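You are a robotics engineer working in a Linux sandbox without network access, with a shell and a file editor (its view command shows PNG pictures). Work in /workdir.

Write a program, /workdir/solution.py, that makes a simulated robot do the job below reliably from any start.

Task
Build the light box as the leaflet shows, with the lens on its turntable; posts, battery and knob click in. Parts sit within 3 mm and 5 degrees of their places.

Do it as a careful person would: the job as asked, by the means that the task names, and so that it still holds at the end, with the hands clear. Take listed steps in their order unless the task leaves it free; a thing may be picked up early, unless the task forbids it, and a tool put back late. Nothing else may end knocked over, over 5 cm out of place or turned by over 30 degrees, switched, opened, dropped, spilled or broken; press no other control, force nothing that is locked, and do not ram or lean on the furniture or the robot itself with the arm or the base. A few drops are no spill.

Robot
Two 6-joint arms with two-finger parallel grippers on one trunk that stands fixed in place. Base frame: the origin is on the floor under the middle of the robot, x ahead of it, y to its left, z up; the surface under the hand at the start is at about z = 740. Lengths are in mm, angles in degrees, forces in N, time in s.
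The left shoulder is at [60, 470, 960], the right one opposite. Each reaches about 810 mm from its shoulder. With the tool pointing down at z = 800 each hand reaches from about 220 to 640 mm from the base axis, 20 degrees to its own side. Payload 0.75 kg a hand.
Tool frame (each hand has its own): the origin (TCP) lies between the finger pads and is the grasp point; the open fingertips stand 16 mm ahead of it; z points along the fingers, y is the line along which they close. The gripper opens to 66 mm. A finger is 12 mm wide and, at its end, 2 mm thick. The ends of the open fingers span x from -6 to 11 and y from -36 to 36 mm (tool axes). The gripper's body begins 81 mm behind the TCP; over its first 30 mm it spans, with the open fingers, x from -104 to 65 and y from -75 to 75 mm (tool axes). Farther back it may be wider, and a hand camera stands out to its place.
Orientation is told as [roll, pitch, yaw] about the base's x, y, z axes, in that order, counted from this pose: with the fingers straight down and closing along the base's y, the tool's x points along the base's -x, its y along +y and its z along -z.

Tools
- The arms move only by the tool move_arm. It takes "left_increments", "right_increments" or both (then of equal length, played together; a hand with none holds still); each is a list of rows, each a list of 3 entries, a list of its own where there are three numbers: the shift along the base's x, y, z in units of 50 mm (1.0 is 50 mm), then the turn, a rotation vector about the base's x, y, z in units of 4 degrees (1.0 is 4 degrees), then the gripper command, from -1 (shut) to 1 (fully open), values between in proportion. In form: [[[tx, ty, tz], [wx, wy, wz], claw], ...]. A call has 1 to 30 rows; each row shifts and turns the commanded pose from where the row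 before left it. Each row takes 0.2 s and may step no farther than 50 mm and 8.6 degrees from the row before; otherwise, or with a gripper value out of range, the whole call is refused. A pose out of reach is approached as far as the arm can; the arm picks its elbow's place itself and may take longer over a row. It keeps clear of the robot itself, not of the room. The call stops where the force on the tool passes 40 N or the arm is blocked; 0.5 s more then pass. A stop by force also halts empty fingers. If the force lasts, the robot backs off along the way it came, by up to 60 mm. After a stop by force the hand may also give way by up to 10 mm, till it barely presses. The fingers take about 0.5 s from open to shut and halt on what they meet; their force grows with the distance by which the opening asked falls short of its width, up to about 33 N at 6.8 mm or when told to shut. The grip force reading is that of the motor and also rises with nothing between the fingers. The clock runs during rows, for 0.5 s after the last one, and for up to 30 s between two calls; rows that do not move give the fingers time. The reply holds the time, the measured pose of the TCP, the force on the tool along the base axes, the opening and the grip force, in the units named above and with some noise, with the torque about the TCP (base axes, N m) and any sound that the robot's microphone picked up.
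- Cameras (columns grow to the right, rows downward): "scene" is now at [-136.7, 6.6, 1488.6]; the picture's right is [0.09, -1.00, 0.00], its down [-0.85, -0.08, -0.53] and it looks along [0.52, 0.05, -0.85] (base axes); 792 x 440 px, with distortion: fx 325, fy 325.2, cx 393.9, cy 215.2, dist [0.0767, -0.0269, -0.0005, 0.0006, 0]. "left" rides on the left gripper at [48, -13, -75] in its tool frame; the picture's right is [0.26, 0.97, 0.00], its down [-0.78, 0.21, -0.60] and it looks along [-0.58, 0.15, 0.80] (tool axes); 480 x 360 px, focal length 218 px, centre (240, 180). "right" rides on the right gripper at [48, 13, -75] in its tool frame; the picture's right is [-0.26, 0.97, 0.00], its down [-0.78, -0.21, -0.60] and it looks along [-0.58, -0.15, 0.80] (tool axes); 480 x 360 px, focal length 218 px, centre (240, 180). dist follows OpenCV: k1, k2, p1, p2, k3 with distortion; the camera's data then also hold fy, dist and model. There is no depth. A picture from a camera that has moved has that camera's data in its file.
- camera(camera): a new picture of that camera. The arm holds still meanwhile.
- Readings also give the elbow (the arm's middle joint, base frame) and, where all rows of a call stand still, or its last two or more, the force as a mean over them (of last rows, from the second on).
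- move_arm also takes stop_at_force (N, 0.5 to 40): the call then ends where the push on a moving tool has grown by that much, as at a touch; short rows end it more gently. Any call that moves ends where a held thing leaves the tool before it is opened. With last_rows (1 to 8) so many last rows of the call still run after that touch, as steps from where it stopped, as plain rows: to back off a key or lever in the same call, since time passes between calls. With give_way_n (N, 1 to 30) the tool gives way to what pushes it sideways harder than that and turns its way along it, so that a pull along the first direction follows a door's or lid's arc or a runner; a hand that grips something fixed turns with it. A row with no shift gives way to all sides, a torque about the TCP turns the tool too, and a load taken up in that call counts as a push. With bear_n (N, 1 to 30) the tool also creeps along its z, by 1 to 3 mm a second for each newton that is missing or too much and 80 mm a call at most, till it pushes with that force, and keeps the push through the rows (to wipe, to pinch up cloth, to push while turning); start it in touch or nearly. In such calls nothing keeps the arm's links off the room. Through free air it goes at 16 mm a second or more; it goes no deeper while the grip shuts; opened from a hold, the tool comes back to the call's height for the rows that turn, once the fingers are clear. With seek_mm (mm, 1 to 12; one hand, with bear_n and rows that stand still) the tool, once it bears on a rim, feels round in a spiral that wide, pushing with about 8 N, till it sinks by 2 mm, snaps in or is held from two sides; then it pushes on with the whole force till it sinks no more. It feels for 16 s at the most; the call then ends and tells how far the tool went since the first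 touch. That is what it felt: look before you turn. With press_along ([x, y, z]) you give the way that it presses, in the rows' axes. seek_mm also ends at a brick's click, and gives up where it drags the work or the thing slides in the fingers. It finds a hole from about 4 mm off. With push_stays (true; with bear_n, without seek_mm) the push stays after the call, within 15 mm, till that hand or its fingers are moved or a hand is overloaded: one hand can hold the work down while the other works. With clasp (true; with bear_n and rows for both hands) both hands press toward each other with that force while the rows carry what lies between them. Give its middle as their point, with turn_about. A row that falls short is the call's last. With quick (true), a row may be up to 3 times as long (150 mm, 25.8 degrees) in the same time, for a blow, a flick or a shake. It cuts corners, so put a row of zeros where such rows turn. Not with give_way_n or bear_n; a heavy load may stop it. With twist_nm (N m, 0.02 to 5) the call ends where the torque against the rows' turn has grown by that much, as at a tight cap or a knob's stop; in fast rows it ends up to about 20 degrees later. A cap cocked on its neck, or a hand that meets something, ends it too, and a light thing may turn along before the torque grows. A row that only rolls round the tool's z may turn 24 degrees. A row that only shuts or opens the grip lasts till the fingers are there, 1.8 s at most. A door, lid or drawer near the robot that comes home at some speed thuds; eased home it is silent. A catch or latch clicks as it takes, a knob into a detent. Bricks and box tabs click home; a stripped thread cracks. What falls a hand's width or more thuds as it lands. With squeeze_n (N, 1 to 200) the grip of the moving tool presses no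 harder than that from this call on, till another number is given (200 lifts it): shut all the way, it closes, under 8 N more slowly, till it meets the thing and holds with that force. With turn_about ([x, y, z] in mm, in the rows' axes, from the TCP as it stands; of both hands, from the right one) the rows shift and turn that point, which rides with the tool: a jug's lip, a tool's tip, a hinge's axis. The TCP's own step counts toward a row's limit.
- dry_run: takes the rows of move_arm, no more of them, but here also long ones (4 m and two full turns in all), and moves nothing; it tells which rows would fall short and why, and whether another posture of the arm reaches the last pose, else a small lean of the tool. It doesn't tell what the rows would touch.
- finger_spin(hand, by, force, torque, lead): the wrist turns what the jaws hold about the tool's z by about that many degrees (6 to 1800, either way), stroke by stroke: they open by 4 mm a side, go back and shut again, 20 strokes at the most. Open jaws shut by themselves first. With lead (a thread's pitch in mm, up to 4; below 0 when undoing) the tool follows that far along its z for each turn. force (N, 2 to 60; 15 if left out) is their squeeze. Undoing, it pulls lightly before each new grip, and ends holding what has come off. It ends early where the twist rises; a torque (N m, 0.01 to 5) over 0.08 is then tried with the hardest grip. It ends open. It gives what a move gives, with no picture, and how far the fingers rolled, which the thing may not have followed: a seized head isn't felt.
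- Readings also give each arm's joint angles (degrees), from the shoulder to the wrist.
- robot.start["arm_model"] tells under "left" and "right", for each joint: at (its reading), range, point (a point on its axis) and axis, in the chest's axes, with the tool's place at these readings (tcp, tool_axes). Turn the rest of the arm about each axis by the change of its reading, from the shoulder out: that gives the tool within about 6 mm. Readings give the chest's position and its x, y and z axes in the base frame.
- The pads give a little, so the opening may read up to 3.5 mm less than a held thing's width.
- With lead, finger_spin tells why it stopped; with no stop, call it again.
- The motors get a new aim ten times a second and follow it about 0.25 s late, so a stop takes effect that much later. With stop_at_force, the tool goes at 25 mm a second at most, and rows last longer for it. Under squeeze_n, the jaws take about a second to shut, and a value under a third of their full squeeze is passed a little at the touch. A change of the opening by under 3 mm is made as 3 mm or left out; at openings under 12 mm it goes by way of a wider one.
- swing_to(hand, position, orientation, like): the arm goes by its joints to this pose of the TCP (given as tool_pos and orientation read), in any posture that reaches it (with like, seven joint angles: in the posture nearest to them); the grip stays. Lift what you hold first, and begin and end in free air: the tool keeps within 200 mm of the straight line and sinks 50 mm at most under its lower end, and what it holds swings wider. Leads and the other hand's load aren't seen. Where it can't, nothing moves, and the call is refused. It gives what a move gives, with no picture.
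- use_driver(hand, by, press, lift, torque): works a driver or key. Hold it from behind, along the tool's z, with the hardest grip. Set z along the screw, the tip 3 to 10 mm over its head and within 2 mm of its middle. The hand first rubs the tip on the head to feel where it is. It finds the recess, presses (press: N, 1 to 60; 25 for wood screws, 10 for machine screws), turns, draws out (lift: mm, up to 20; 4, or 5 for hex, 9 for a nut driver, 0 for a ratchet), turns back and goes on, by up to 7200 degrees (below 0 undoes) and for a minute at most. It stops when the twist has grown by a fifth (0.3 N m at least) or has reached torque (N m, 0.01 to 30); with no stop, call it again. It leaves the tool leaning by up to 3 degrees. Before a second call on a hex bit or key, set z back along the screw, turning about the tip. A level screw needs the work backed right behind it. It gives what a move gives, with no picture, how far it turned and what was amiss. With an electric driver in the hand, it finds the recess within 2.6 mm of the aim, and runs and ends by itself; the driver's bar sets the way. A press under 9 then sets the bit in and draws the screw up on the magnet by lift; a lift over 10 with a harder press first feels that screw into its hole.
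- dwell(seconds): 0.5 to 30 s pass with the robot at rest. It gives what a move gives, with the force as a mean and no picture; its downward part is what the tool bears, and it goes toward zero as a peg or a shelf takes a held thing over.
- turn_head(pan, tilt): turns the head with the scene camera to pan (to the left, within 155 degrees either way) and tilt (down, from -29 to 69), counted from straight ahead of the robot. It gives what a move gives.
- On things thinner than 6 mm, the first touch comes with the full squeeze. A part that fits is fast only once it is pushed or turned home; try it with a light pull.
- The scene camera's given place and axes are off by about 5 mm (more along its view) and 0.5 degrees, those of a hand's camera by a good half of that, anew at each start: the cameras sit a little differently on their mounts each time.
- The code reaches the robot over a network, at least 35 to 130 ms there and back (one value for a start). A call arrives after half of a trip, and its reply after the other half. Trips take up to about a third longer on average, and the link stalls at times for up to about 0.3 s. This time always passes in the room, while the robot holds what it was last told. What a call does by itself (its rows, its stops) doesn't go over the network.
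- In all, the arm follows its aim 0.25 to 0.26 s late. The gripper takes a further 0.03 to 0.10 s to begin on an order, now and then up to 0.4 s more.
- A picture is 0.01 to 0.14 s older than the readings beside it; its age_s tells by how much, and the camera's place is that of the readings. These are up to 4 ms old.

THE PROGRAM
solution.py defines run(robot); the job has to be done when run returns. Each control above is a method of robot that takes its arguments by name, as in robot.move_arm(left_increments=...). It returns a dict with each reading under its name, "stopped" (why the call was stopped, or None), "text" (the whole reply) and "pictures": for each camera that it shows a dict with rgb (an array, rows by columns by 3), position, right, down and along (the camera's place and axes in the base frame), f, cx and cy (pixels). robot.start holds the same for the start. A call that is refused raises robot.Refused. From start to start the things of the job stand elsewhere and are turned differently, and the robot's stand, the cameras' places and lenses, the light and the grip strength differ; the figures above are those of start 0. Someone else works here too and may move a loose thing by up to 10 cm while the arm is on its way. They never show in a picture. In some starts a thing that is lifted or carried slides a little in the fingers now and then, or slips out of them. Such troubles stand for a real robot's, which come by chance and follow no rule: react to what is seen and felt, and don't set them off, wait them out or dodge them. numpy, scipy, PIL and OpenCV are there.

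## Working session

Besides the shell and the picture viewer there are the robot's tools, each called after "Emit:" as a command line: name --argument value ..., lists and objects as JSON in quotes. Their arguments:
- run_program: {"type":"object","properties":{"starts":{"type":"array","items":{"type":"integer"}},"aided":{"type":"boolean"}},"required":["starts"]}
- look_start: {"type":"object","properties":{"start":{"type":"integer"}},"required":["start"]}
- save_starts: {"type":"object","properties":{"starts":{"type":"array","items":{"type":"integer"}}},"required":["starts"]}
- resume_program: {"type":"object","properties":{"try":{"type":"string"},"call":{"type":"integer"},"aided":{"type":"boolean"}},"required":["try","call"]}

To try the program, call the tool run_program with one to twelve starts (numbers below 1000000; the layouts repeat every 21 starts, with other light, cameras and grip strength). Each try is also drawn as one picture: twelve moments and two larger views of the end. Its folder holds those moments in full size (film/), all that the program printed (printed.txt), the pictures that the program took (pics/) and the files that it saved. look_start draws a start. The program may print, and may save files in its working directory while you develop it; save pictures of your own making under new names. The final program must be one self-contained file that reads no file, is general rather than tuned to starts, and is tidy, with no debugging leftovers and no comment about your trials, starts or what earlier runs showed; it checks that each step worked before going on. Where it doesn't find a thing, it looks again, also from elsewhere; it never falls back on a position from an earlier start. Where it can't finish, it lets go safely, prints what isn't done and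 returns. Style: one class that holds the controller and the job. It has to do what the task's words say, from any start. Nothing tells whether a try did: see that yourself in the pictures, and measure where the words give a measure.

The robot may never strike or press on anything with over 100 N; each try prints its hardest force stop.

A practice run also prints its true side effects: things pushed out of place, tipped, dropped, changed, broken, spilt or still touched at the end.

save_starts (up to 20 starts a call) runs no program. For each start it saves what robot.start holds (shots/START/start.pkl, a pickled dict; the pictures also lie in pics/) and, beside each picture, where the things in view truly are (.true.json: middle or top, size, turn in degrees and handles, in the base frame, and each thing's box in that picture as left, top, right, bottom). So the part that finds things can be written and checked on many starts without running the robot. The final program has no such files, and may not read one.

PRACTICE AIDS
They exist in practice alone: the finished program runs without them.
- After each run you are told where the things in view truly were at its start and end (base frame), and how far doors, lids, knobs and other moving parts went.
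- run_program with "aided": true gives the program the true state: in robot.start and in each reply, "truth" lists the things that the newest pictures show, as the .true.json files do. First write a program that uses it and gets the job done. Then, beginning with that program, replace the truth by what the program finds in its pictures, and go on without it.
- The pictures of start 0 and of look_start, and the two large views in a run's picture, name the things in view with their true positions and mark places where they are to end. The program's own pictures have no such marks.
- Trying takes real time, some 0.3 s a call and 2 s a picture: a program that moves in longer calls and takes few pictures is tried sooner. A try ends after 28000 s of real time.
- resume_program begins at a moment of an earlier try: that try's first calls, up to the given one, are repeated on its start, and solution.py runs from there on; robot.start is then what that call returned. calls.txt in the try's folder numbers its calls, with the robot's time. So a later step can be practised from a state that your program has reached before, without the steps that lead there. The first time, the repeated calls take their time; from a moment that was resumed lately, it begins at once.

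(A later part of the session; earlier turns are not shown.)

Emit:
run_program --starts '[189,191,192,194,196,198,199,201,203,205,206,208]' --aided false

```text
start 189: the program ran to its end; ended at 1177 s after 729 calls; force stops 0; side effects: none; picture: runs/030_start189/film.png
truly, at the start (base frame, mm): backdrop panel middle [500.0, 185.0, 819.0], turned 0.0 degrees; diffuser panel middle [500.0, 245.0, 819.0], turned 0.0 degrees; diffuser panel middle [500.0, 305.0, 819.0], turned 0.0 degrees; turntable middle [316.0, -245.0, 760.0], turned -123.0 degrees; red ringed lens middle [316.0, -373.0, 771.0], turned -4.0 degrees; top rail middle [500.0, -220.0, 759.0], turned -90.0 degrees; light bar middle [500.0, -325.0, 754.0], turned 0.0 degrees; top rail middle [500.0, -270.0, 759.0], turned -90.0 degrees; light bar middle [500.0, -380.0, 754.0], turned 0.0 degrees; grooved post middle [335.0, 150.0, 833.0], turned -90.0 degrees; grooved post middle [335.0, 210.0, 833.0], turned -90.0 degrees; grooved post middle [335.0, 270.0, 833.0], turned -90.0 degrees; grooved post middle [335.0, 330.0, 833.0], turned -90.0 degrees; lamp battery middle [602.0, 124.0, 761.0], turned 178.0 degrees; dimmer knob middle [592.0, -127.0, 757.0], turned 3.0 degrees; light box deck middle [440.0, -38.0, 764.0], turned -90.0 degrees
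truly, at the end (base frame, mm): backdrop panel middle [534.0, -14.0, 838.0], turned -90.0 degrees; diffuser panel middle [440.0, -111.0, 838.0], turned 180.0 degrees; diffuser panel middle [440.0, 79.0, 838.0], turned 0.0 degrees; turntable middle [440.0, -15.0, 782.0], turned -152.0 degrees; red ringed lens middle [439.0, -15.0, 817.0], turned -33.0 degrees; top rail middle [440.0, 80.0, 922.0], turned -90.0 degrees; light bar middle [390.0, -13.0, 929.0], turned 90.0 degrees; top rail middle [439.0, -109.0, 922.0], turned -90.0 degrees; light bar middle [490.0, -15.0, 929.0], turned -91.0 degrees; grooved post middle [534.0, -110.0, 838.0], turned 179.0 degrees; grooved post middle [535.0, 80.0, 838.0], turned 180.0 degrees; grooved post middle [344.0, -110.0, 838.0], turned 90.0 degrees; grooved post middle [345.0, 80.0, 838.0], turned 179.0 degrees; lamp battery middle [476.0, -148.0, 788.0], turned -90.0 degrees; dimmer knob middle [427.0, -149.0, 779.0], turned 18.0 degrees; blue plug middle [550.0, 460.0, 746.0], turned -90.0 degrees
Trouble: the lens is not home.
The light box is built.

start 191: the program ran to its end; ended at 1281 s after 714 calls; force stops 0; side effects: none; picture: runs/030_start191/film.png
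truly, at the start (base frame, mm): backdrop panel middle [550.0, 135.0, 819.0], turned 0.0 degrees; diffuser panel middle [550.0, 195.0, 819.0], turned 0.0 degrees; diffuser panel middle [550.0, 255.0, 819.0], turned 0.0 degrees; turntable middle [320.0, -270.0, 757.0], turned -148.0 degrees; red ringed lens middle [365.0, -383.0, 771.0], turned -2.0 degrees; top rail middle [550.0, -270.0, 759.0], turned -90.0 degrees; light bar middle [564.0, -389.0, 754.0], turned 179.0 degrees; top rail middle [550.0, -320.0, 759.0], turned -90.0 degrees; light bar middle [550.0, -430.0, 754.0], turned 0.0 degrees; grooved post middle [385.0, 100.0, 833.0], turned -90.0 degrees; grooved post middle [385.0, 160.0, 833.0], turned -90.0 degrees; grooved post middle [385.0, 220.0, 833.0], turned -90.0 degrees; grooved post middle [385.0, 280.0, 833.0], turned -90.0 degrees; lamp battery middle [644.0, -48.0, 761.0], turned -18.0 degrees; dimmer knob middle [645.0, 48.0, 757.0], turned -162.0 degrees; light box work board middle [510.0, -65.0, 759.0], turned -90.0 degrees
truly, at the end (base frame, mm): backdrop panel middle [555.0, -62.0, 838.0], turned -87.0 degrees; diffuser panel middle [466.0, -162.0, 838.0], turned -177.0 degrees; diffuser panel middle [455.0, 27.0, 838.0], turned 3.0 degrees; turntable middle [460.0, -67.0, 782.0], turned 138.0 degrees; red ringed lens middle [460.0, -68.0, 817.0], turned 32.0 degrees; top rail middle [455.0, 27.0, 922.0], turned -87.0 degrees; light bar middle [410.0, -70.0, 929.0], turned -87.0 degrees; top rail middle [464.0, -163.0, 922.0], turned -87.0 degrees; light bar middle [509.0, -65.0, 929.0], turned -87.0 degrees; grooved post middle [560.0, -158.0, 838.0], turned -178.0 degrees; grooved post middle [360.0, 22.0, 838.0], turned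 -89.0 degrees; grooved post middle [370.0, -167.0, 838.0], turned -88.0 degrees; grooved post middle [550.0, 32.0, 838.0], turned 3.0 degrees; blue plug middle [600.0, 410.0, 746.0], turned -90.0 degrees; red plug middle [600.0, 450.0, 746.0], turned -90.0 degrees; white plug middle [600.0, -530.0, 745.0], turned -90.0 degrees
The light box is built.

start 192: the program ran to its end; ended at 966 s after 577 calls; force stops 0; side effects: none; picture: runs/030_start192/film.png
truly, at the start (base frame, mm): backdrop panel middle [550.0, 85.0, 819.0], turned 0.0 degrees; diffuser panel middle [550.0, 145.0, 819.0], turned 0.0 degrees; diffuser panel middle [550.0, 205.0, 819.0], turned 0.0 degrees; turntable middle [314.0, -106.0, 756.0], turned -110.0 degrees; red ringed lens middle [368.0, -445.0, 771.0], turned 69.0 degrees; top rail middle [550.0, -320.0, 759.0], turned -90.0 degrees; light bar middle [590.0, -408.0, 754.0], turned -179.0 degrees; top rail middle [550.0, -370.0, 759.0], turned -90.0 degrees; light bar middle [550.0, -480.0, 754.0], turned 0.0 degrees; grooved post middle [385.0, 50.0, 833.0], turned -90.0 degrees; grooved post middle [385.0, 110.0, 833.0], turned -90.0 degrees; grooved post middle [385.0, 170.0, 833.0], turned -90.0 degrees; grooved post middle [385.0, 230.0, 833.0], turned -90.0 degrees; lamp battery middle [663.0, -154.0, 761.0], turned -6.0 degrees; dimmer knob middle [670.0, -227.0, 757.0], turned -121.0 degrees; light box deck middle [490.0, -137.0, 764.0], turned -90.0 degrees
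truly, at the end (base frame, mm): backdrop panel middle [543.0, -96.0, 838.0], turned -84.0 degrees; diffuser panel middle [440.0, -13.0, 838.0], turned 6.0 degrees; diffuser panel middle [459.0, -202.0, 838.0], turned -174.0 degrees; turntable middle [450.0, -108.0, 782.0], turned -124.0 degrees; red ringed lens middle [449.0, -107.0, 817.0], turned 106.0 degrees; top rail middle [438.0, -13.0, 922.0], turned -84.0 degrees; light bar middle [400.0, -112.0, 929.0], turned -84.0 degrees; top rail middle [460.0, -201.0, 922.0], turned -84.0 degrees; light bar middle [499.0, -100.0, 929.0], turned 97.0 degrees; grooved post middle [554.0, -191.0, 838.0], turned -175.0 degrees; grooved post middle [533.0, -2.0, 838.0], turned -173.0 degrees; grooved post middle [365.0, -212.0, 838.0], turned -84.0 degrees; grooved post middle [344.0, -23.0, 838.0], turned -175.0 degrees; red plug middle [599.0, 400.0, 746.0], turned -90.0 degrees; blue plug middle [599.0, 360.0, 746.0], turned -90.0 degrees; light box deck middle [452.0, -130.0, 764.0], turned -84.0 degrees
Trouble: the lens is not home.
The light box is built.

start 194: the program ran to its end; ended at 950 s after 574 calls; force stops 0; side effects: none; picture: runs/030_start194/film.png
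truly, at the start (base frame, mm): backdrop panel middle [500.0, 235.0, 819.0], turned 0.0 degrees; diffuser panel middle [500.0, 295.0, 819.0], turned 0.0 degrees; diffuser panel middle [500.0, 355.0, 819.0], turned 0.0 degrees; turntable middle [297.0, -231.0, 760.0], turned 139.0 degrees; red ringed lens middle [315.0, -356.0, 771.0], turned -56.0 degrees; top rail middle [500.0, -170.0, 759.0], turned -90.0 degrees; light bar middle [500.0, -275.0, 754.0], turned 0.0 degrees; top rail middle [500.0, -220.0, 759.0], turned -90.0 degrees; light bar middle [518.0, -353.0, 754.0], turned 19.0 degrees; grooved post middle [335.0, 200.0, 833.0], turned -90.0 degrees; grooved post middle [335.0, 260.0, 833.0], turned -90.0 degrees; grooved post middle [335.0, 320.0, 833.0], turned -90.0 degrees; grooved post middle [335.0, 380.0, 833.0], turned -90.0 degrees; lamp battery middle [608.0, -84.0, 761.0], turned -110.0 degrees; dimmer knob middle [589.0, 19.0, 757.0], turned -51.0 degrees; light box deck middle [440.0, 12.0, 764.0], turned -90.0 degrees
truly, at the end (base frame, mm): backdrop panel middle [534.0, 36.0, 838.0], turned -90.0 degrees; diffuser panel middle [440.0, -60.0, 838.0], turned -180.0 degrees; diffuser panel middle [438.0, 131.0, 838.0], turned 0.0 degrees; turntable middle [440.0, 35.0, 782.0], turned -147.0 degrees; red ringed lens middle [440.0, 36.0, 817.0], turned 105.0 degrees; top rail middle [440.0, 131.0, 922.0], turned -90.0 degrees; light bar middle [491.0, 36.0, 929.0], turned 90.0 degrees; top rail middle [439.0, -60.0, 922.0], turned -90.0 degrees; light bar middle [390.0, 34.0, 929.0], turned -90.0 degrees; grooved post middle [535.0, -59.0, 838.0], turned -91.0 degrees; grooved post middle [534.0, 131.0, 838.0], turned 179.0 degrees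; grooved post middle [345.0, -60.0, 838.0], turned 179.0 degrees; grooved post middle [344.0, 130.0, 838.0], turned -180.0 degrees; lamp battery middle [477.0, -98.0, 788.0], turned -89.0 degrees; dimmer knob middle [428.0, -99.0, 779.0], turned -66.0 degrees; blue plug middle [550.0, 510.0, 746.0], turned -90.0 degrees
Trouble: the lens is not home.
Trouble: the left arm was stopped: stopped in row 4 (left hand): the held thing left the tool; the commanded pose is now the measured one.
The light box is built.

start 196: the program ran to its end; ended at 1580 s after 934 calls; force stops 1, the hardest at 40 N; side effects: none; picture: runs/030_start196/film.png
truly, at the start (base frame, mm): backdrop panel middle [600.0, 185.0, 819.0], turned 0.0 degrees; diffuser panel middle [600.0, 245.0, 819.0], turned 0.0 degrees; diffuser panel middle [600.0, 305.0, 819.0], turned 0.0 degrees; turntable middle [403.0, -263.0, 760.0], turned 62.0 degrees; red ringed lens middle [410.0, -361.0, 771.0], turned 75.0 degrees; top rail middle [600.0, -220.0, 759.0], turned -90.0 degrees; light bar middle [600.0, -325.0, 754.0], turned 0.0 degrees; top rail middle [616.0, -270.0, 759.0], turned 99.0 degrees; light bar middle [600.0, -380.0, 754.0], turned 0.0 degrees; grooved post middle [435.0, 150.0, 833.0], turned -90.0 degrees; grooved post middle [435.0, 210.0, 833.0], turned -90.0 degrees; grooved post middle [435.0, 270.0, 833.0], turned -90.0 degrees; grooved post middle [435.0, 330.0, 833.0], turned -90.0 degrees; lamp battery middle [694.0, -160.0, 761.0], turned 137.0 degrees; dimmer knob middle [704.0, 151.0, 757.0], turned -156.0 degrees; light box deck middle [540.0, -38.0, 764.0], turned -90.0 degrees
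truly, at the end (base frame, mm): backdrop panel middle [594.0, 8.0, 838.0], turned -78.0 degrees; diffuser panel middle [519.0, -105.0, 838.0], turned -169.0 degrees; diffuser panel middle [482.0, 82.0, 838.0], turned 11.0 degrees; turntable middle [501.0, -11.0, 782.0], turned 23.0 degrees; red ringed lens middle [501.0, -12.0, 817.0], turned 159.0 degrees; top rail middle [483.0, 82.0, 922.0], turned -79.0 degrees; light bar middle [550.0, -3.0, 929.0], turned 101.0 degrees; top rail middle [520.0, -104.0, 922.0], turned 101.0 degrees; light bar middle [452.0, -21.0, 929.0], turned 101.0 degrees; grooved post middle [612.0, -86.0, 838.0], turned -79.0 degrees; grooved post middle [389.0, 63.0, 838.0], turned 10.0 degrees; grooved post middle [426.0, -123.0, 838.0], turned -78.0 degrees; grooved post middle [575.0, 100.0, 838.0], turned 11.0 degrees
Trouble: the knob does not go in.
Trouble: the fingers met something on their way to the battery.
Trouble: the fingers met something on their way to the battery.
Trouble: the right arm was stopped: stopped in row 4 (right hand): the force on the tool passed its limit at 40 N (the readings are from after the stop); the commanded pose is now the measured one.
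Trouble: the light bar is not where it was.
The light box is built.

start 198: the program ran to its end; ended at 1717 s after 1010 calls; force stops 0; side effects: none; picture: runs/030_start198/film.png
truly, at the start (base frame, mm): backdrop panel middle [550.0, 135.0, 819.0], turned 0.0 degrees; diffuser panel middle [550.0, 195.0, 819.0], turned 0.0 degrees; diffuser panel middle [550.0, 255.0, 819.0], turned 0.0 degrees; turntable middle [313.0, -208.0, 756.0], turned -89.0 degrees; red ringed lens middle [385.0, -350.0, 771.0], turned 0.0 degrees; top rail middle [550.0, -270.0, 759.0], turned -90.0 degrees; light bar middle [550.0, -375.0, 754.0], turned 0.0 degrees; top rail middle [550.0, -320.0, 759.0], turned -90.0 degrees; light bar middle [486.0, -480.0, 754.0], turned -33.0 degrees; grooved post middle [385.0, 100.0, 833.0], turned -90.0 degrees; grooved post middle [385.0, 160.0, 833.0], turned -90.0 degrees; grooved post middle [385.0, 220.0, 833.0], turned -90.0 degrees; grooved post middle [385.0, 280.0, 833.0], turned -90.0 degrees; lamp battery middle [567.0, 90.0, 761.0], turned 178.0 degrees; dimmer knob middle [669.0, 191.0, 757.0], turned 117.0 degrees; light box deck middle [490.0, -88.0, 764.0], turned -90.0 degrees
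truly, at the end (base frame, mm): backdrop panel middle [565.0, -46.0, 838.0], turned -89.0 degrees; diffuser panel middle [472.0, -141.0, 838.0], turned -179.0 degrees; diffuser panel middle [468.0, 48.0, 838.0], turned 1.0 degrees; turntable middle [470.0, -46.0, 782.0], turned 130.0 degrees; red ringed lens middle [470.0, -46.0, 817.0], turned 31.0 degrees; top rail middle [469.0, 49.0, 922.0], turned -89.0 degrees; light bar middle [420.0, -46.0, 929.0], turned 91.0 degrees; top rail middle [471.0, -141.0, 922.0], turned -89.0 degrees; light bar middle [520.0, -45.0, 929.0], turned -90.0 degrees; grooved post middle [567.0, -140.0, 838.0], turned -179.0 degrees; grooved post middle [564.0, 50.0, 838.0], turned -179.0 degrees; grooved post middle [374.0, 47.0, 838.0], turned -180.0 degrees; grooved post middle [377.0, -143.0, 838.0], turned -88.0 degrees; lamp battery middle [509.0, -179.0, 788.0], turned -90.0 degrees; dimmer knob middle [460.0, -181.0, 779.0], turned -162.0 degrees; blue plug middle [600.0, 410.0, 746.0], turned -90.0 degrees
Trouble: the lens is not home.
Trouble: the battery can't be brought to its place.
The light box is built.

start 199: the program ran to its end; ended at 1395 s after 809 calls; force stops 0; side effects: none; picture: runs/030_start199/film.png
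truly, at the start (base frame, mm): backdrop panel middle [600.0, 135.0, 819.0], turned 0.0 degrees; diffuser panel middle [600.0, 195.0, 819.0], turned 0.0 degrees; diffuser panel middle [600.0, 255.0, 819.0], turned 0.0 degrees; turntable middle [401.0, -441.0, 760.0], turned 155.0 degrees; red ringed lens middle [447.0, -341.0, 771.0], turned 150.0 degrees; top rail middle [600.0, -270.0, 759.0], turned -90.0 degrees; light bar middle [600.0, -375.0, 754.0], turned 0.0 degrees; top rail middle [600.0, -320.0, 759.0], turned -90.0 degrees; light bar middle [600.0, -430.0, 754.0], turned 0.0 degrees; grooved post middle [435.0, 100.0, 833.0], turned -90.0 degrees; grooved post middle [435.0, 160.0, 833.0], turned -90.0 degrees; grooved post middle [435.0, 220.0, 833.0], turned -90.0 degrees; grooved post middle [435.0, 280.0, 833.0], turned -90.0 degrees; lamp battery middle [709.0, -168.0, 761.0], turned -156.0 degrees; light box deck middle [540.0, -88.0, 764.0], turned -90.0 degrees; red plug middle [650.0, 450.0, 746.0], turned -90.0 degrees
truly, at the end (base frame, mm): backdrop panel middle [597.0, -47.0, 838.0], turned -79.0 degrees; diffuser panel middle [523.0, -160.0, 838.0], turned -168.0 degrees; diffuser panel middle [485.0, 27.0, 838.0], turned 12.0 degrees; turntable middle [503.0, -66.0, 782.0], turned -91.0 degrees; red ringed lens middle [505.0, -65.0, 817.0], turned -168.0 degrees; top rail middle [485.0, 27.0, 922.0], turned -78.0 degrees; light bar middle [552.0, -57.0, 929.0], turned 101.0 degrees; top rail middle [523.0, -159.0, 922.0], turned -79.0 degrees; light bar middle [456.0, -76.0, 929.0], turned 101.0 degrees; grooved post middle [616.0, -140.0, 838.0], turned -169.0 degrees; grooved post middle [391.0, 8.0, 838.0], turned -167.0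 degrees; grooved post middle [430.0, -178.0, 838.0], turned -78.0 degrees; grooved post middle [578.0, 46.0, 838.0], turned 11.0 degrees; lamp battery middle [567.0, -189.0, 788.0], turned -79.0 degrees; dimmer knob middle [519.0, -200.0, 779.0], turned -125.0 degrees
The light box is built.

start 201: the program ran to its end; ended at 941 s after 594 calls; force stops 0; side effects: none; picture: runs/030_start201/film.png
truly, at the start (base frame, mm): backdrop panel middle [500.0, 85.0, 819.0], turned 0.0 degrees; diffuser panel middle [500.0, 145.0, 819.0], turned 0.0 degrees; diffuser panel middle [500.0, 205.0, 819.0], turned 0.0 degrees; turntable middle [289.0, -334.0, 760.0], turned -42.0 degrees; red ringed lens middle [332.0, -493.0, 771.0], turned -64.0 degrees; top rail middle [500.0, -320.0, 759.0], turned -90.0 degrees; light bar middle [500.0, -425.0, 754.0], turned 0.0 degrees; top rail middle [505.0, -536.0, 751.0], turned 96.0 degrees; light bar middle [500.0, -480.0, 754.0], turned 0.0 degrees; grooved post middle [335.0, 50.0, 833.0], turned -90.0 degrees; grooved post middle [335.0, 110.0, 833.0], turned -90.0 degrees; grooved post middle [335.0, 170.0, 833.0], turned -90.0 degrees; grooved post middle [335.0, 230.0, 833.0], turned -90.0 degrees; lamp battery middle [620.0, -145.0, 761.0], turned -108.0 degrees; dimmer knob middle [630.0, -249.0, 757.0], turned -101.0 degrees; light box deck middle [440.0, -138.0, 764.0], turned -90.0 degrees
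truly, at the end (base frame, mm): backdrop panel middle [535.0, -115.0, 838.0], turned -90.0 degrees; diffuser panel middle [439.0, -209.0, 838.0], turned -180.0 degrees; diffuser panel middle [439.0, -20.0, 838.0], turned 0.0 degrees; turntable middle [439.0, -114.0, 782.0], turned -27.0 degrees; red ringed lens middle [439.0, -115.0, 817.0], turned -17.0 degrees; top rail middle [438.0, -20.0, 922.0], turned -90.0 degrees; light bar middle [489.0, -114.0, 929.0], turned 90.0 degrees; top rail middle [439.0, -210.0, 922.0], turned 90.0 degrees; light bar middle [389.0, -114.0, 929.0], turned 90.0 degrees; grooved post middle [535.0, -209.0, 838.0], turned 179.0 degrees; grooved post middle [534.0, -19.0, 838.0], turned -180.0 degrees; grooved post middle [345.0, -210.0, 838.0], turned -90.0 degrees; grooved post middle [344.0, -20.0, 838.0], turned 180.0 degrees; red plug middle [550.0, 400.0, 746.0], turned -90.0 degrees; blue plug middle [550.0, 360.0, 746.0], turned -90.0 degrees; white plug middle [550.0, -580.0, 745.0], turned -90.0 degrees
Trouble: the lens has slipped out.
Trouble: the light bar has slipped out.
The light box is built.

start 203: the program ran to its end; ended at 1543 s after 866 calls; force stops 0; side effects: none; picture: runs/030_start203/film.png
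truly, at the start (base frame, mm): backdrop panel middle [600.0, 185.0, 819.0], turned 0.0 degrees; diffuser panel middle [600.0, 245.0, 819.0], turned 0.0 degrees; diffuser panel middle [600.0, 305.0, 819.0], turned 0.0 degrees; turntable middle [364.0, -23.0, 756.0], turned 64.0 degrees; red ringed lens middle [435.0, -315.0, 771.0], turned -90.0 degrees; top rail middle [600.0, -220.0, 759.0], turned -90.0 degrees; light bar middle [600.0, -325.0, 754.0], turned 0.0 degrees; top rail middle [627.0, -278.0, 759.0], turned -84.0 degrees; light bar middle [600.0, -380.0, 754.0], turned 0.0 degrees; grooved post middle [435.0, 150.0, 833.0], turned -90.0 degrees; grooved post middle [435.0, 210.0, 833.0], turned -90.0 degrees; grooved post middle [435.0, 270.0, 833.0], turned -90.0 degrees; grooved post middle [435.0, 330.0, 833.0], turned -90.0 degrees; lamp battery middle [690.0, 90.0, 761.0], turned 173.0 degrees; dimmer knob middle [623.0, 122.0, 757.0], turned -112.0 degrees; light box deck middle [540.0, -38.0, 764.0], turned -90.0 degrees
truly, at the end (base frame, mm): backdrop panel middle [603.0, 2.0, 838.0], turned -77.0 degrees; diffuser panel middle [491.0, 73.0, 838.0], turned 13.0 degrees; diffuser panel middle [532.0, -112.0, 838.0], turned -167.0 degrees; turntable middle [511.0, -20.0, 782.0], turned 119.0 degrees; red ringed lens middle [510.0, -20.0, 817.0], turned -30.0 degrees; top rail middle [531.0, -112.0, 922.0], turned -77.0 degrees; light bar middle [558.0, -8.0, 929.0], turned 102.0 degrees; top rail middle [489.0, 72.0, 922.0], turned -77.0 degrees; light bar middle [462.0, -30.0, 929.0], turned 103.0 degrees; grooved post middle [624.0, -91.0, 838.0], turned -77.0 degrees; grooved post middle [397.0, 52.0, 838.0], turned -167.0 degrees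; grooved post middle [439.0, -133.0, 838.0], turned -78.0 degrees; grooved post middle [582.0, 94.0, 838.0], turned 12.0 degrees; lamp battery middle [576.0, -141.0, 788.0], turned -77.0 degrees
Trouble: the lens is not home.
Trouble: the lens is not home.
The light box is built.

start 205: the program ran to its end; ended at 1593 s after 940 calls; force stops 0; side effects: none; picture: runs/030_start205/film.png
truly, at the start (base frame, mm): backdrop panel middle [600.0, 185.0, 819.0], turned 0.0 degrees; diffuser panel middle [600.0, 245.0, 819.0], turned 0.0 degrees; diffuser panel middle [600.0, 305.0, 819.0], turned 0.0 degrees; turntable middle [362.0, -71.0, 756.0], turned -167.0 degrees; red ringed lens middle [417.0, -325.0, 771.0], turned 118.0 degrees; top rail middle [600.0, -220.0, 759.0], turned -90.0 degrees; light bar middle [600.0, -325.0, 754.0], turned 0.0 degrees; top rail middle [600.0, -270.0, 759.0], turned -90.0 degrees; light bar middle [642.0, -402.0, 754.0], turned -23.0 degrees; grooved post middle [435.0, 150.0, 833.0], turned -90.0 degrees; grooved post middle [435.0, 210.0, 833.0], turned -90.0 degrees; grooved post middle [435.0, 270.0, 833.0], turned -90.0 degrees; grooved post middle [435.0, 330.0, 833.0], turned -90.0 degrees; lamp battery middle [697.0, -132.0, 761.0], turned 90.0 degrees; dimmer knob middle [687.0, 92.0, 757.0], turned -148.0 degrees; light box deck middle [540.0, -38.0, 764.0], turned -90.0 degrees
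truly, at the end (base frame, mm): backdrop panel middle [590.0, -8.0, 838.0], turned -84.0 degrees; diffuser panel middle [507.0, -112.0, 838.0], turned -174.0 degrees; diffuser panel middle [487.0, 77.0, 838.0], turned 6.0 degrees; turntable middle [496.0, -17.0, 782.0], turned -120.0 degrees; red ringed lens middle [495.0, -17.0, 817.0], turned -175.0 degrees; top rail middle [507.0, -111.0, 922.0], turned -84.0 degrees; light bar middle [547.0, -10.0, 929.0], turned 96.0 degrees; top rail middle [486.0, 78.0, 922.0], turned -84.0 degrees; light bar middle [448.0, -21.0, 929.0], turned 97.0 degrees; grooved post middle [601.0, -101.0, 838.0], turned 5.0 degrees; grooved post middle [391.0, 67.0, 838.0], turned -175.0 degrees; grooved post middle [412.0, -122.0, 838.0], turned -84.0 degrees; grooved post middle [580.0, 88.0, 838.0], turned 6.0 degrees; lamp battery middle [548.0, -145.0, 788.0], turned -84.0 degrees; dimmer knob middle [499.0, -152.0, 779.0], turned -74.0 degrees
Trouble: the lens is not home.
Trouble: the right arm can't go straight there.
The light box is built.

start 206: the program ran to its end; ended at 983 s after 594 calls; force stops 0; side effects: none; picture: runs/030_start206/film.png
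truly, at the start (base frame, mm): backdrop panel middle [500.0, 35.0, 819.0], turned 0.0 degrees; diffuser panel middle [500.0, 95.0, 819.0], turned 0.0 degrees; diffuser panel middle [500.0, 155.0, 819.0], turned 0.0 degrees; turntable middle [335.0, -380.0, 760.0], turned -90.0 degrees; red ringed lens middle [335.0, -465.0, 771.0], turned -90.0 degrees; top rail middle [500.0, -370.0, 759.0], turned -90.0 degrees; light bar middle [500.0, -475.0, 754.0], turned 0.0 degrees; top rail middle [500.0, -420.0, 759.0], turned -90.0 degrees; light bar middle [363.0, -559.0, 754.0], turned 172.0 degrees; grooved post middle [335.0, 0.0, 833.0], turned -90.0 degrees; grooved post middle [335.0, 60.0, 833.0], turned -90.0 degrees; grooved post middle [335.0, 120.0, 833.0], turned -90.0 degrees; grooved post middle [335.0, 180.0, 833.0], turned -90.0 degrees; lamp battery middle [594.0, -276.0, 761.0], turned 13.0 degrees; dimmer knob middle [544.0, -12.0, 757.0], turned -97.0 degrees; light box work board middle [460.0, -165.0, 759.0], turned -90.0 degrees
truly, at the end (base frame, mm): backdrop panel middle [535.0, -165.0, 838.0], turned 90.0 degrees; diffuser panel middle [441.0, -259.0, 838.0], turned -180.0 degrees; diffuser panel middle [439.0, -68.0, 838.0], turned 0.0 degrees; turntable middle [440.0, -164.0, 782.0], turned -60.0 degrees; red ringed lens middle [440.0, -165.0, 817.0], turned -45.0 degrees; top rail middle [439.0, -259.0, 922.0], turned -90.0 degrees; light bar middle [390.0, -162.0, 929.0], turned 90.0 degrees; top rail middle [439.0, -69.0, 922.0], turned -90.0 degrees; light bar middle [489.0, -162.0, 929.0], turned -90.0 degrees; grooved post middle [535.0, -259.0, 838.0], turned -180.0 degrees; grooved post middle [535.0, -69.0, 838.0], turned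 180.0 degrees; grooved post middle [345.0, -259.0, 838.0], turned 90.0 degrees; grooved post middle [345.0, -69.0, 838.0], turned -180.0 degrees; lamp battery middle [477.0, -297.0, 788.0], turned -90.0 degrees; red plug middle [549.0, 350.0, 746.0], turned -90.0 degrees; blue plug middle [549.0, 310.0, 746.0], turned -90.0 degrees
Trouble: the light bar has slipped out.
Trouble: the right arm was stopped: stopped in row 5 (right hand): the held thing left the tool; the commanded pose is now the measured one.
The light box is built.

start 208: the program ran to its end; ended at 1335 s after 755 calls; force stops 0; side effects: none; picture: runs/030_start208/film.png
truly, at the start (base frame, mm): backdrop panel middle [600.0, 135.0, 819.0], turned 0.0 degrees; diffuser panel middle [600.0, 195.0, 819.0], turned 0.0 degrees; diffuser panel middle [600.0, 255.0, 819.0], turned 0.0 degrees; turntable middle [368.0, -324.0, 757.0], turned 86.0 degrees; red ringed lens middle [449.0, -460.0, 771.0], turned -1.0 degrees; top rail middle [600.0, -270.0, 759.0], turned -90.0 degrees; light bar middle [600.0, -375.0, 754.0], turned 0.0 degrees; top rail middle [600.0, -320.0, 759.0], turned -90.0 degrees; light bar middle [600.0, -430.0, 754.0], turned 0.0 degrees; grooved post middle [435.0, 100.0, 833.0], turned -90.0 degrees; grooved post middle [435.0, 160.0, 833.0], turned -90.0 degrees; grooved post middle [435.0, 220.0, 833.0], turned -90.0 degrees; grooved post middle [435.0, 280.0, 833.0], turned -90.0 degrees; lamp battery middle [703.0, -212.0, 761.0], turned 156.0 degrees; light box deck middle [540.0, -88.0, 764.0], turned -90.0 degrees; light box work board middle [560.0, -65.0, 759.0], turned -90.0 degrees
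truly, at the end (base frame, mm): backdrop panel middle [597.0, -54.0, 838.0], turned -80.0 degrees; diffuser panel middle [489.0, 24.0, 838.0], turned 9.0 degrees; diffuser panel middle [520.0, -162.0, 838.0], turned -170.0 degrees; turntable middle [504.0, -69.0, 782.0], turned -100.0 degrees; red ringed lens middle [505.0, -68.0, 817.0], turned 54.0 degrees; top rail middle [489.0, 25.0, 922.0], turned -80.0 degrees; light bar middle [554.0, -60.0, 929.0], turned 100.0 degrees; top rail middle [519.0, -163.0, 922.0], turned -81.0 degrees; light bar middle [456.0, -76.0, 929.0], turned 99.0 degrees; grooved post middle [613.0, -147.0, 838.0], turned -171.0 degrees; grooved post middle [395.0, 9.0, 838.0], turned -169.0 degrees; grooved post middle [426.0, -178.0, 838.0], turned -81.0 degrees; grooved post middle [582.0, 40.0, 838.0], turned 9.0 degrees
Trouble: the fingers met something on their way to the battery.
The light box is built.
```

```bash
cd /workdir; cat dev/chk.py; head -2 /tmp/e27.txt; ls runs/030_start189; head -c 1500 runs/030_start189/calls.txt; cmp solution.py /tmp/solution_030.py && echo same
```

```text
# usage: chk.py file  (lines: name: backdrop x,y | ... as pasted "truly, at the end" text)
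import re,sys,numpy as np
NOM={'post':[(95,-95),(95,95),(-95,-95),(-95,95)],'turntable':[(0,0)],'knob':[(-11,-134)],'battery':[(37,-134)],'lens':[(0,0)],
     'backdrop':[(95,0)],'diffuser':[(0,95),(0,-95)],'rail':[(0,95),(0,-95)],'bar':[(50,0),(-50,0)]}
ZS={'post':838,'turntable':782,'knob':779,'battery':788,'lens':817,'backdrop':838,'diffuser':838,'rail':922,'bar':929}
for line in open(sys.argv[1]):
    name,text=line.split(':',1); P=[]
    for k,x,y,z in re.findall(r'(\w+) (-?\d+),(-?\d+),(-?\d+)',text): P.append((k,complex(int(x),int(y)),int(z)))
    c=np.mean([p for k,p,z in P if k=='post']); r=1
    for _ in range(3):
        pairs=[(p,min((complex(*n) for n in NOM[k]),key=lambda n:abs(c+r*n-p)),k,z) for k,p,z in P]
        F=[(p,n) for p,n,k,z in pairs if k in('post','turntable','knob','battery')]; a,b=np.array(F).T
        r=np.sum((a-a.mean())*np.conj(b-b.mean())); r/=abs(r); c=a.mean()-r*b.mean()
    out=[(k,(p-c)/r-n,z-ZS[k]) for p,n,k,z in pairs]
    print(name,len(P),'worst %.1f'%max(np.hypot(abs(e),dz) for k,e,dz in out),' '.join('%s(%.1f,%.1f%s)'%(k,e.real,e.imag,',z%d'%dz if dz else '') for k,e,dz in out if k in('lens','rail','bar') or abs(e)>1.5 or dz))
156: backdrop 550,-69,838 diffuser 468,35,838 diffuser 444,-153,838 turntable 455,-59,782 lens 457,-59,817 rail 445,-154,922 bar 506,-64,929 rail 467,36,922 bar 407,-53,929 post 539,-164,838 post 561,24,838 post 373,46,838 post 351,-142,838 battery 477,-195,788 knob 428,-191,779
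177: backdrop 562,-72,838 diffuser 453,-151,838 diffuser 482,37,838 turntable 467,-57,782 lens 467,-57,817 rail 482,37,922 bar 419,-48,929 rail 453,-151,922 bar 518,-64,929 post 547,-166,838 post 576,22,838 post 389,51,838 post 359,-137,838 battery 484,-195,788 knob 435,-188,779
calls.txt
film
film.png
pics
printed.txt
solution.py
1 3.0 s move_arm
2 6.4 s move_arm
3 7.5 s turn_head
4 7.6 s camera
5 8.3 s camera
6 23.2 s move_arm
7 27.2 s move_arm
8 27.3 s camera
9 32.3 s move_arm
10 32.4 s camera
11 38.7 s move_arm
12 38.8 s camera
13 42.9 s move_arm
14 47.1 s move_arm
15 47.2 s camera
16 50.8 s move_arm
17 50.9 s camera
18 57.9 s move_arm
19 64.5 s move_arm
20 65.3 s move_arm
21 65.3 s camera
22 68.8 s move_arm
23 68.9 s camera
24 76.2 s move_arm
25 76.3 s camera
26 77.7 s move_arm
27 78.9 s move_arm
28 80.3 s move_arm
29 81.7 s move_arm
30 83.3 s move_arm
31 83.4 s camera
32 87.9 s move_arm
33 88.0 s camera
34 96.0 s move_arm
35 96.8 s move_arm
36 96.8 s camera
37 98.1 s move_arm
38 98.2 s camera
39 99.3 s move_arm
40 100.3 s move_arm
41 101.2 s move_arm
42 102.2 s move_arm
43 103.2 s move_arm
44 104.4 s move_arm
45 105.4 s move_arm
46 106.2 s move_arm
47 106.3 s camera
48 107.2 s move_arm
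49 108.1 s move_arm
50 110.1 s move_arm
51 110.2 s camera
52 110.3 s camera
53 114.8 s move_arm
54 114.9 s camera
55 117.1 s move_arm
56 122.1 s move_arm
57 122.2 s camera
58 123.8 s move_arm
59 125.0 s move_arm
60 126.3 s move_arm
61 127.8 s move_arm
62 129.4 s move_arm
63 129.5 s camera
64 133.8 s move_arm
65 133.9 s camera
66 136.4 s move_arm
67 136.5 s camera
68 138.0 s move_arm
69 138.0 s camera
70 139.1 s move_arm
71 140.3 s move_arm
72 141.3 s move_arm
73 142.1 s move_arm
74 142.2 s camera
75 143.2 s move_arm
76 144.1 s move_arm
77 146.1 s move_arm
78 146.2 s camera
79 146.4 s camera
80 148.7 s move_arm
81 1same
```

```bash
cd /workdir; cat > /tmp/e30.txt <<'E'
189: backdrop 534,-14,838 diffuser 440,-111,838 diffuser 440,79,838 turntable 440,-15,782 lens 439,-15,817 rail 440,80,922 bar 390,-13,929 rail 439,-109,922 bar 490,-15,929 post 534,-110,838 post 535,80,838 post 344,-110,838 post 345,80,838 battery 476,-148,788 knob 427,-149,779
191: backdrop 555,-62,838 diffuser 466,-162,838 diffuser 455,27,838 turntable 460,-67,782 lens 460,-68,817 rail 455,27,922 bar 410,-70,929 rail 464,-163,922 bar 509,-65,929 post 560,-158,838 post 360,22,838 post 370,-167,838 post 550,32,838
192: backdrop 543,-96,838 diffuser 440,-13,838 diffuser 459,-202,838 turntable 450,-108,782 lens 449,-107,817 rail 438,-13,922 bar 400,-112,929 rail 460,-201,922 bar 499,-100,929 post 554,-191,838 post 533,-2,838 post 365,-212,838 post 344,-23,838
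194: backdrop 534,36,838 diffuser 440,-60,838 diffuser 438,131,838 turntable 440,35,782 lens 440,36,817 rail 440,131,922 bar 491,36,929 rail 439,-60,922 bar 390,34,929 post 535,-59,838 post 534,131,838 post 345,-60,838 post 344,130,838 battery 477,-98,788 knob 428,-99,779
196: backdrop 594,8,838 diffuser 519,-105,838 diffuser 482,82,838 turntable 501,-11,782 lens 501,-12,817 rail 483,82,922 bar 550,-3,929 rail 520,-104,922 bar 452,-21,929 post 612,-86,838 post 389,63,838 post 426,-123,838 post 575,100,838
198: backdrop 565,-46,838 diffuser 472,-141,838 diffuser 468,48,838 turntable 470,-46,782 lens 470,-46,817 rail 469,49,922 bar 420,-46,929 rail 471,-141,922 bar 520,-45,929 post 567,-140,838 post 564,50,838 post 374,47,838 post 377,-143,838 battery 509,-179,788 knob 460,-181,779
199: backdrop 597,-47,838 diffuser 523,-160,838 diffuser 485,27,838 turntable 503,-66,782 lens 505,-65,817 rail 485,27,922 bar 552,-57,929 rail 523,-159,922 bar 456,-76,929 post 616,-140,838 post 391,8,838 post 430,-178,838 post 578,46,838 battery 567,-189,788 knob 519,-200,779
201: backdrop 535,-115,838 diffuser 439,-209,838 diffuser 439,-20,838 turntable 439,-114,782 lens 439,-115,817 rail 438,-20,922 bar 489,-114,929 rail 439,-210,922 bar 389,-114,929 post 535,-209,838 post 534,-19,838 post 345,-210,838 post 344,-20,838
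203: backdrop 603,2,838 diffuser 491,73,838 diffuser 532,-112,838 turntable 511,-20,782 lens 510,-20,817 rail 531,-112,922 bar 558,-8,929 rail 489,72,922 bar 462,-30,929 post 624,-91,838 post 397,52,838 post 439,-133,838 post 582,94,838 battery 576,-141,788
205: backdrop 590,-8,838 diffuser 507,-112,838 diffuser 487,77,838 turntable 496,-17,782 lens 495,-17,817 rail 507,-111,922 bar 547,-10,929 rail 486,78,922 bar 448,-21,929 post 601,-101,838 post 391,67,838 post 412,-122,838 post 580,88,838 battery 548,-145,788 knob 499,-152,779
206: backdrop 535,-165,838 diffuser 441,-259,838 diffuser 439,-68,838 turntable 440,-164,782 lens 440,-165,817 rail 439,-259,922 bar 390,-162,929 rail 439,-69,922 bar 489,-162,929 post 535,-259,838 post 535,-69,838 post 345,-259,838 post 345,-69,838 battery 477,-297,788
208: backdrop 597,-54,838 diffuser 489,24,838 diffuser 520,-162,838 turntable 504,-69,782 lens 505,-68,817 rail 489,25,922 bar 554,-60,929 rail 519,-163,922 bar 456,-76,929 post 613,-147,838 post 395,9,838 post 426,-178,838 post 582,40,838
E
python3 dev/chk.py /tmp/e30.txt; ls runs/030_start191/film; ls runs/030_start191/pics | wc -l
```

```text
189 15 worst 1.8 lens(-0.4,-0.2) rail(0.2,-0.2) bar(0.6,1.7) rail(-0.1,0.8) bar(0.6,0.0)
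191 13 worst 1.2 lens(-0.0,-0.4) rail(-0.1,-0.3) bar(-0.1,0.2) rail(-0.9,-0.5) bar(-0.9,0.1)
192 13 worst 1.7 lens(-0.2,0.2) rail(-0.7,-0.1) bar(0.6,0.7) rail(0.4,0.6) bar(0.3,1.7)
194 15 worst 1.6 lens(0.6,0.6) rail(1.0,0.6) bar(1.6,0.4) rail(-0.8,-0.4) bar(0.6,-1.2)
196 13 worst 1.4 lens(0.3,-0.7) rail(1.0,0.0) bar(0.1,-1.4) rail(1.0,0.4) bar(0.5,0.1)
198 15 worst 1.2 lens(-0.2,0.3) rail(0.2,0.3) bar(-0.2,1.1) rail(-0.5,0.3) bar(-0.2,0.6)
199 15 worst 1.8 lens(1.6,0.6) rail(0.5,-0.2) bar(-0.7,-1.0) rail(0.4,-0.1) bar(1.4,-0.3)
201 13 worst 1.3 lens(-0.4,-0.6) rail(-0.9,-0.6) bar(-0.4,0.1) rail(-0.9,-0.6) bar(-0.4,0.7)
203 14 worst 1.5 diffuser(1.4,-0.5) lens(-0.7,-0.4) rail(-0.6,0.2) bar(-1.2,0.6) rail(-0.7,-1.1) bar(0.3,0.4)
205 15 worst 2.3 backdrop(-0.5,-1.5) diffuser(1.5,-0.7) lens(-0.9,0.0) rail(0.6,0.3) bar(1.5,1.2) rail(0.6,0.4) bar(1.9,1.3)
206 14 worst 2.1 lens(0.0,-1.2) rail(-1.0,-0.2) bar(0.0,1.9) rail(-1.0,-0.2) bar(-1.0,1.8)
208 13 worst 1.8 lens(1.2,0.8) rail(0.6,0.2) bar(0.8,0.7) rail(-0.6,-0.2) bar(1.5,0.9)
00_0s.png
01_33s.png
02_93s.png
03_131s.png
04_189s.png
05_279s.png
06_445s.png
07_622s.png
08_767s.png
09_898s.png
10_1110s.png
11_1281s.png
382
```

View /workdir/runs/030_start196/film.png

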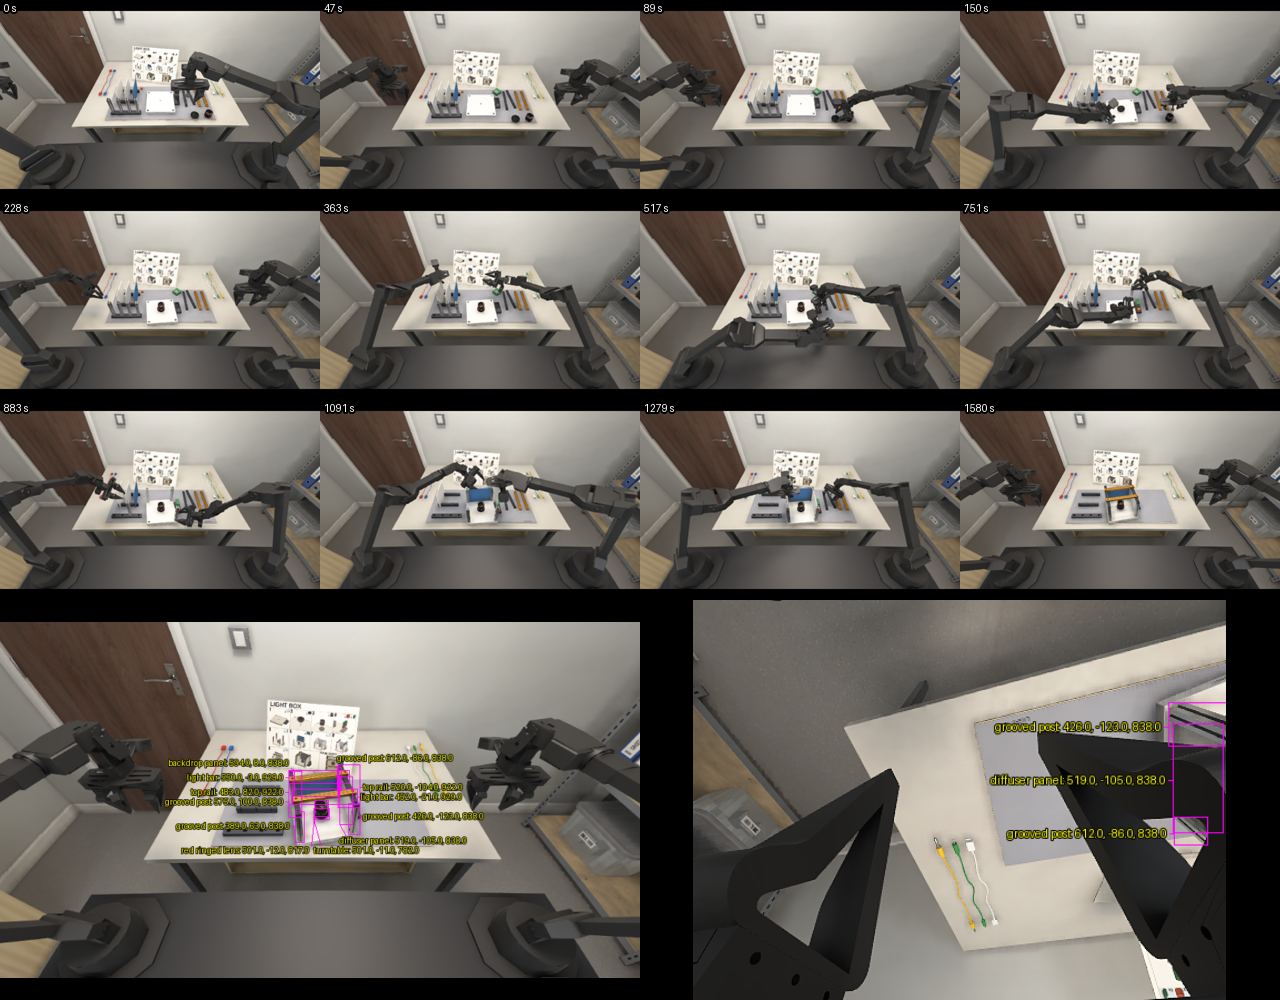

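```bash
cd /workdir; ls runs/030_start196/pics | tail -8; cat runs/030_start196/pics/$(ls runs/030_start196/pics | grep json | tail -1); cat sheet.py; grep -n "^STEPS" -B12 -A12 src/2_kit.py
```

```text
985_right.json
985_right.png
987_right.json
987_right.png
989_left.json
989_left.png
991_right.json
991_right.png
{"position": [451.3, -128.2, 1050.0], "right": [0.0666, -0.9898, -0.1261], "down": [-0.9587, -0.0285, -0.2827], "along": [0.2763, 0.1397, -0.9509], "f": 217.8, "cx": 240.0, "cy": 180.0, "age_s": 0.031}import sys,cv2,numpy as np,os
# sheet.py out scale cols [-r] files
a=sys.argv[1:]; out=a[0]; sc=float(a[1]); cols=int(a[2]); a=a[3:]
rot=False
if a[0]=='-r': rot=True; a=a[1:]
ims=[]
for f in a:
    im=cv2.imread(f)
    if rot: im=im[::-1,::-1].copy()
    im=cv2.resize(im,None,fx=sc,fy=sc,interpolation=cv2.INTER_CUBIC if sc>1 else cv2.INTER_AREA)
    cv2.putText(im,os.path.basename(f)[:-4],(4,16),0,0.55,(0,255,255),1); ims.append(im)
H=max(i.shape[0] for i in ims); W=max(i.shape[1] for i in ims)
ims=[cv2.copyMakeBorder(i,0,H-i.shape[0],0,W-i.shape[1],0) for i in ims]
while len(ims)%cols: ims.append(ims[0]*0)
cv2.imwrite(out,np.vstack([np.hstack(ims[i:i+cols]) for i in range(0,len(ims),cols)]))
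129-                     lambda at, way: ((at[:, 2] - 100) / 50)**2 + ((slant(way) - 50) / 35)**2)], 4,
130-            entry=16.0, clicks=True, rise=40.0, feet=grid([0], [0], [-16]),
131-            sights=grid([-11, 11], [-11, 11], [-20, 0, 30]))
132-# Held like this, a post hangs from the fingers as a stick with which to push things.
133-STICK_GRIPS = ((put(POST.grips, [PAD])[:, 0, 2] > 130) & (np.abs(slant(POST.grips[:, :3, 2]) - 52.5) < 3)
134-               & (POST.grips[:, 2, 0] < 0))
135-BACKDROP = panel("backdrop", tint="blue")
136-DIFFUSER = panel("diffuser")
137-RAIL = beam("rail", 106, 9, RAIL_HEIGHT, (-50, 50), colour="dark", under=POST)
138-BAR = beam("light bar", 107, 11, 13, (), colour="gold", under=RAIL)
139-
140-# The leaflet's steps: a sort of part and its place on the deck.
141:STEPS = ([(TURNTABLE, np.eye(4)), (LENS, shift(z=TURNTABLE_TOP)), (KNOB, frame(SHAFT)), (BATTERY, frame(POCKET))]
142-         + [(POST, shift(x, y)) for x, y in CORNERS]
143-         + [(BACKDROP, shift(SPAN) @ spin(Z, 90)), (DIFFUSER, shift(y=-SPAN)), (DIFFUSER, shift(y=SPAN))]
144-         + [(RAIL, shift(0, y, POST_HEIGHT)) for y in (SPAN, -SPAN)]
145-         + [(BAR, shift(x, 0, POST_HEIGHT + RAIL_HEIGHT) @ spin(Z, 90)) for x in (50, -50)])
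146-# Where the racks on the work board hold their parts.
147-RACKED = ([(POST, shift(-105, y, -5)) for y in (165, 225, 285, 345)] + [(BACKDROP, shift(60, 200, -19))]
148-          + [(DIFFUSER, shift(60, y, -19)) for y in (260, 320)])
149-
150-
151-def top_of(solids, points):
152-    """Height of some blocks, or else of the table, under points."""
153-    over = (np.abs(points[..., None, :2] - solids[:, :2]) <= solids[:, 3:5]).all(-1)
```

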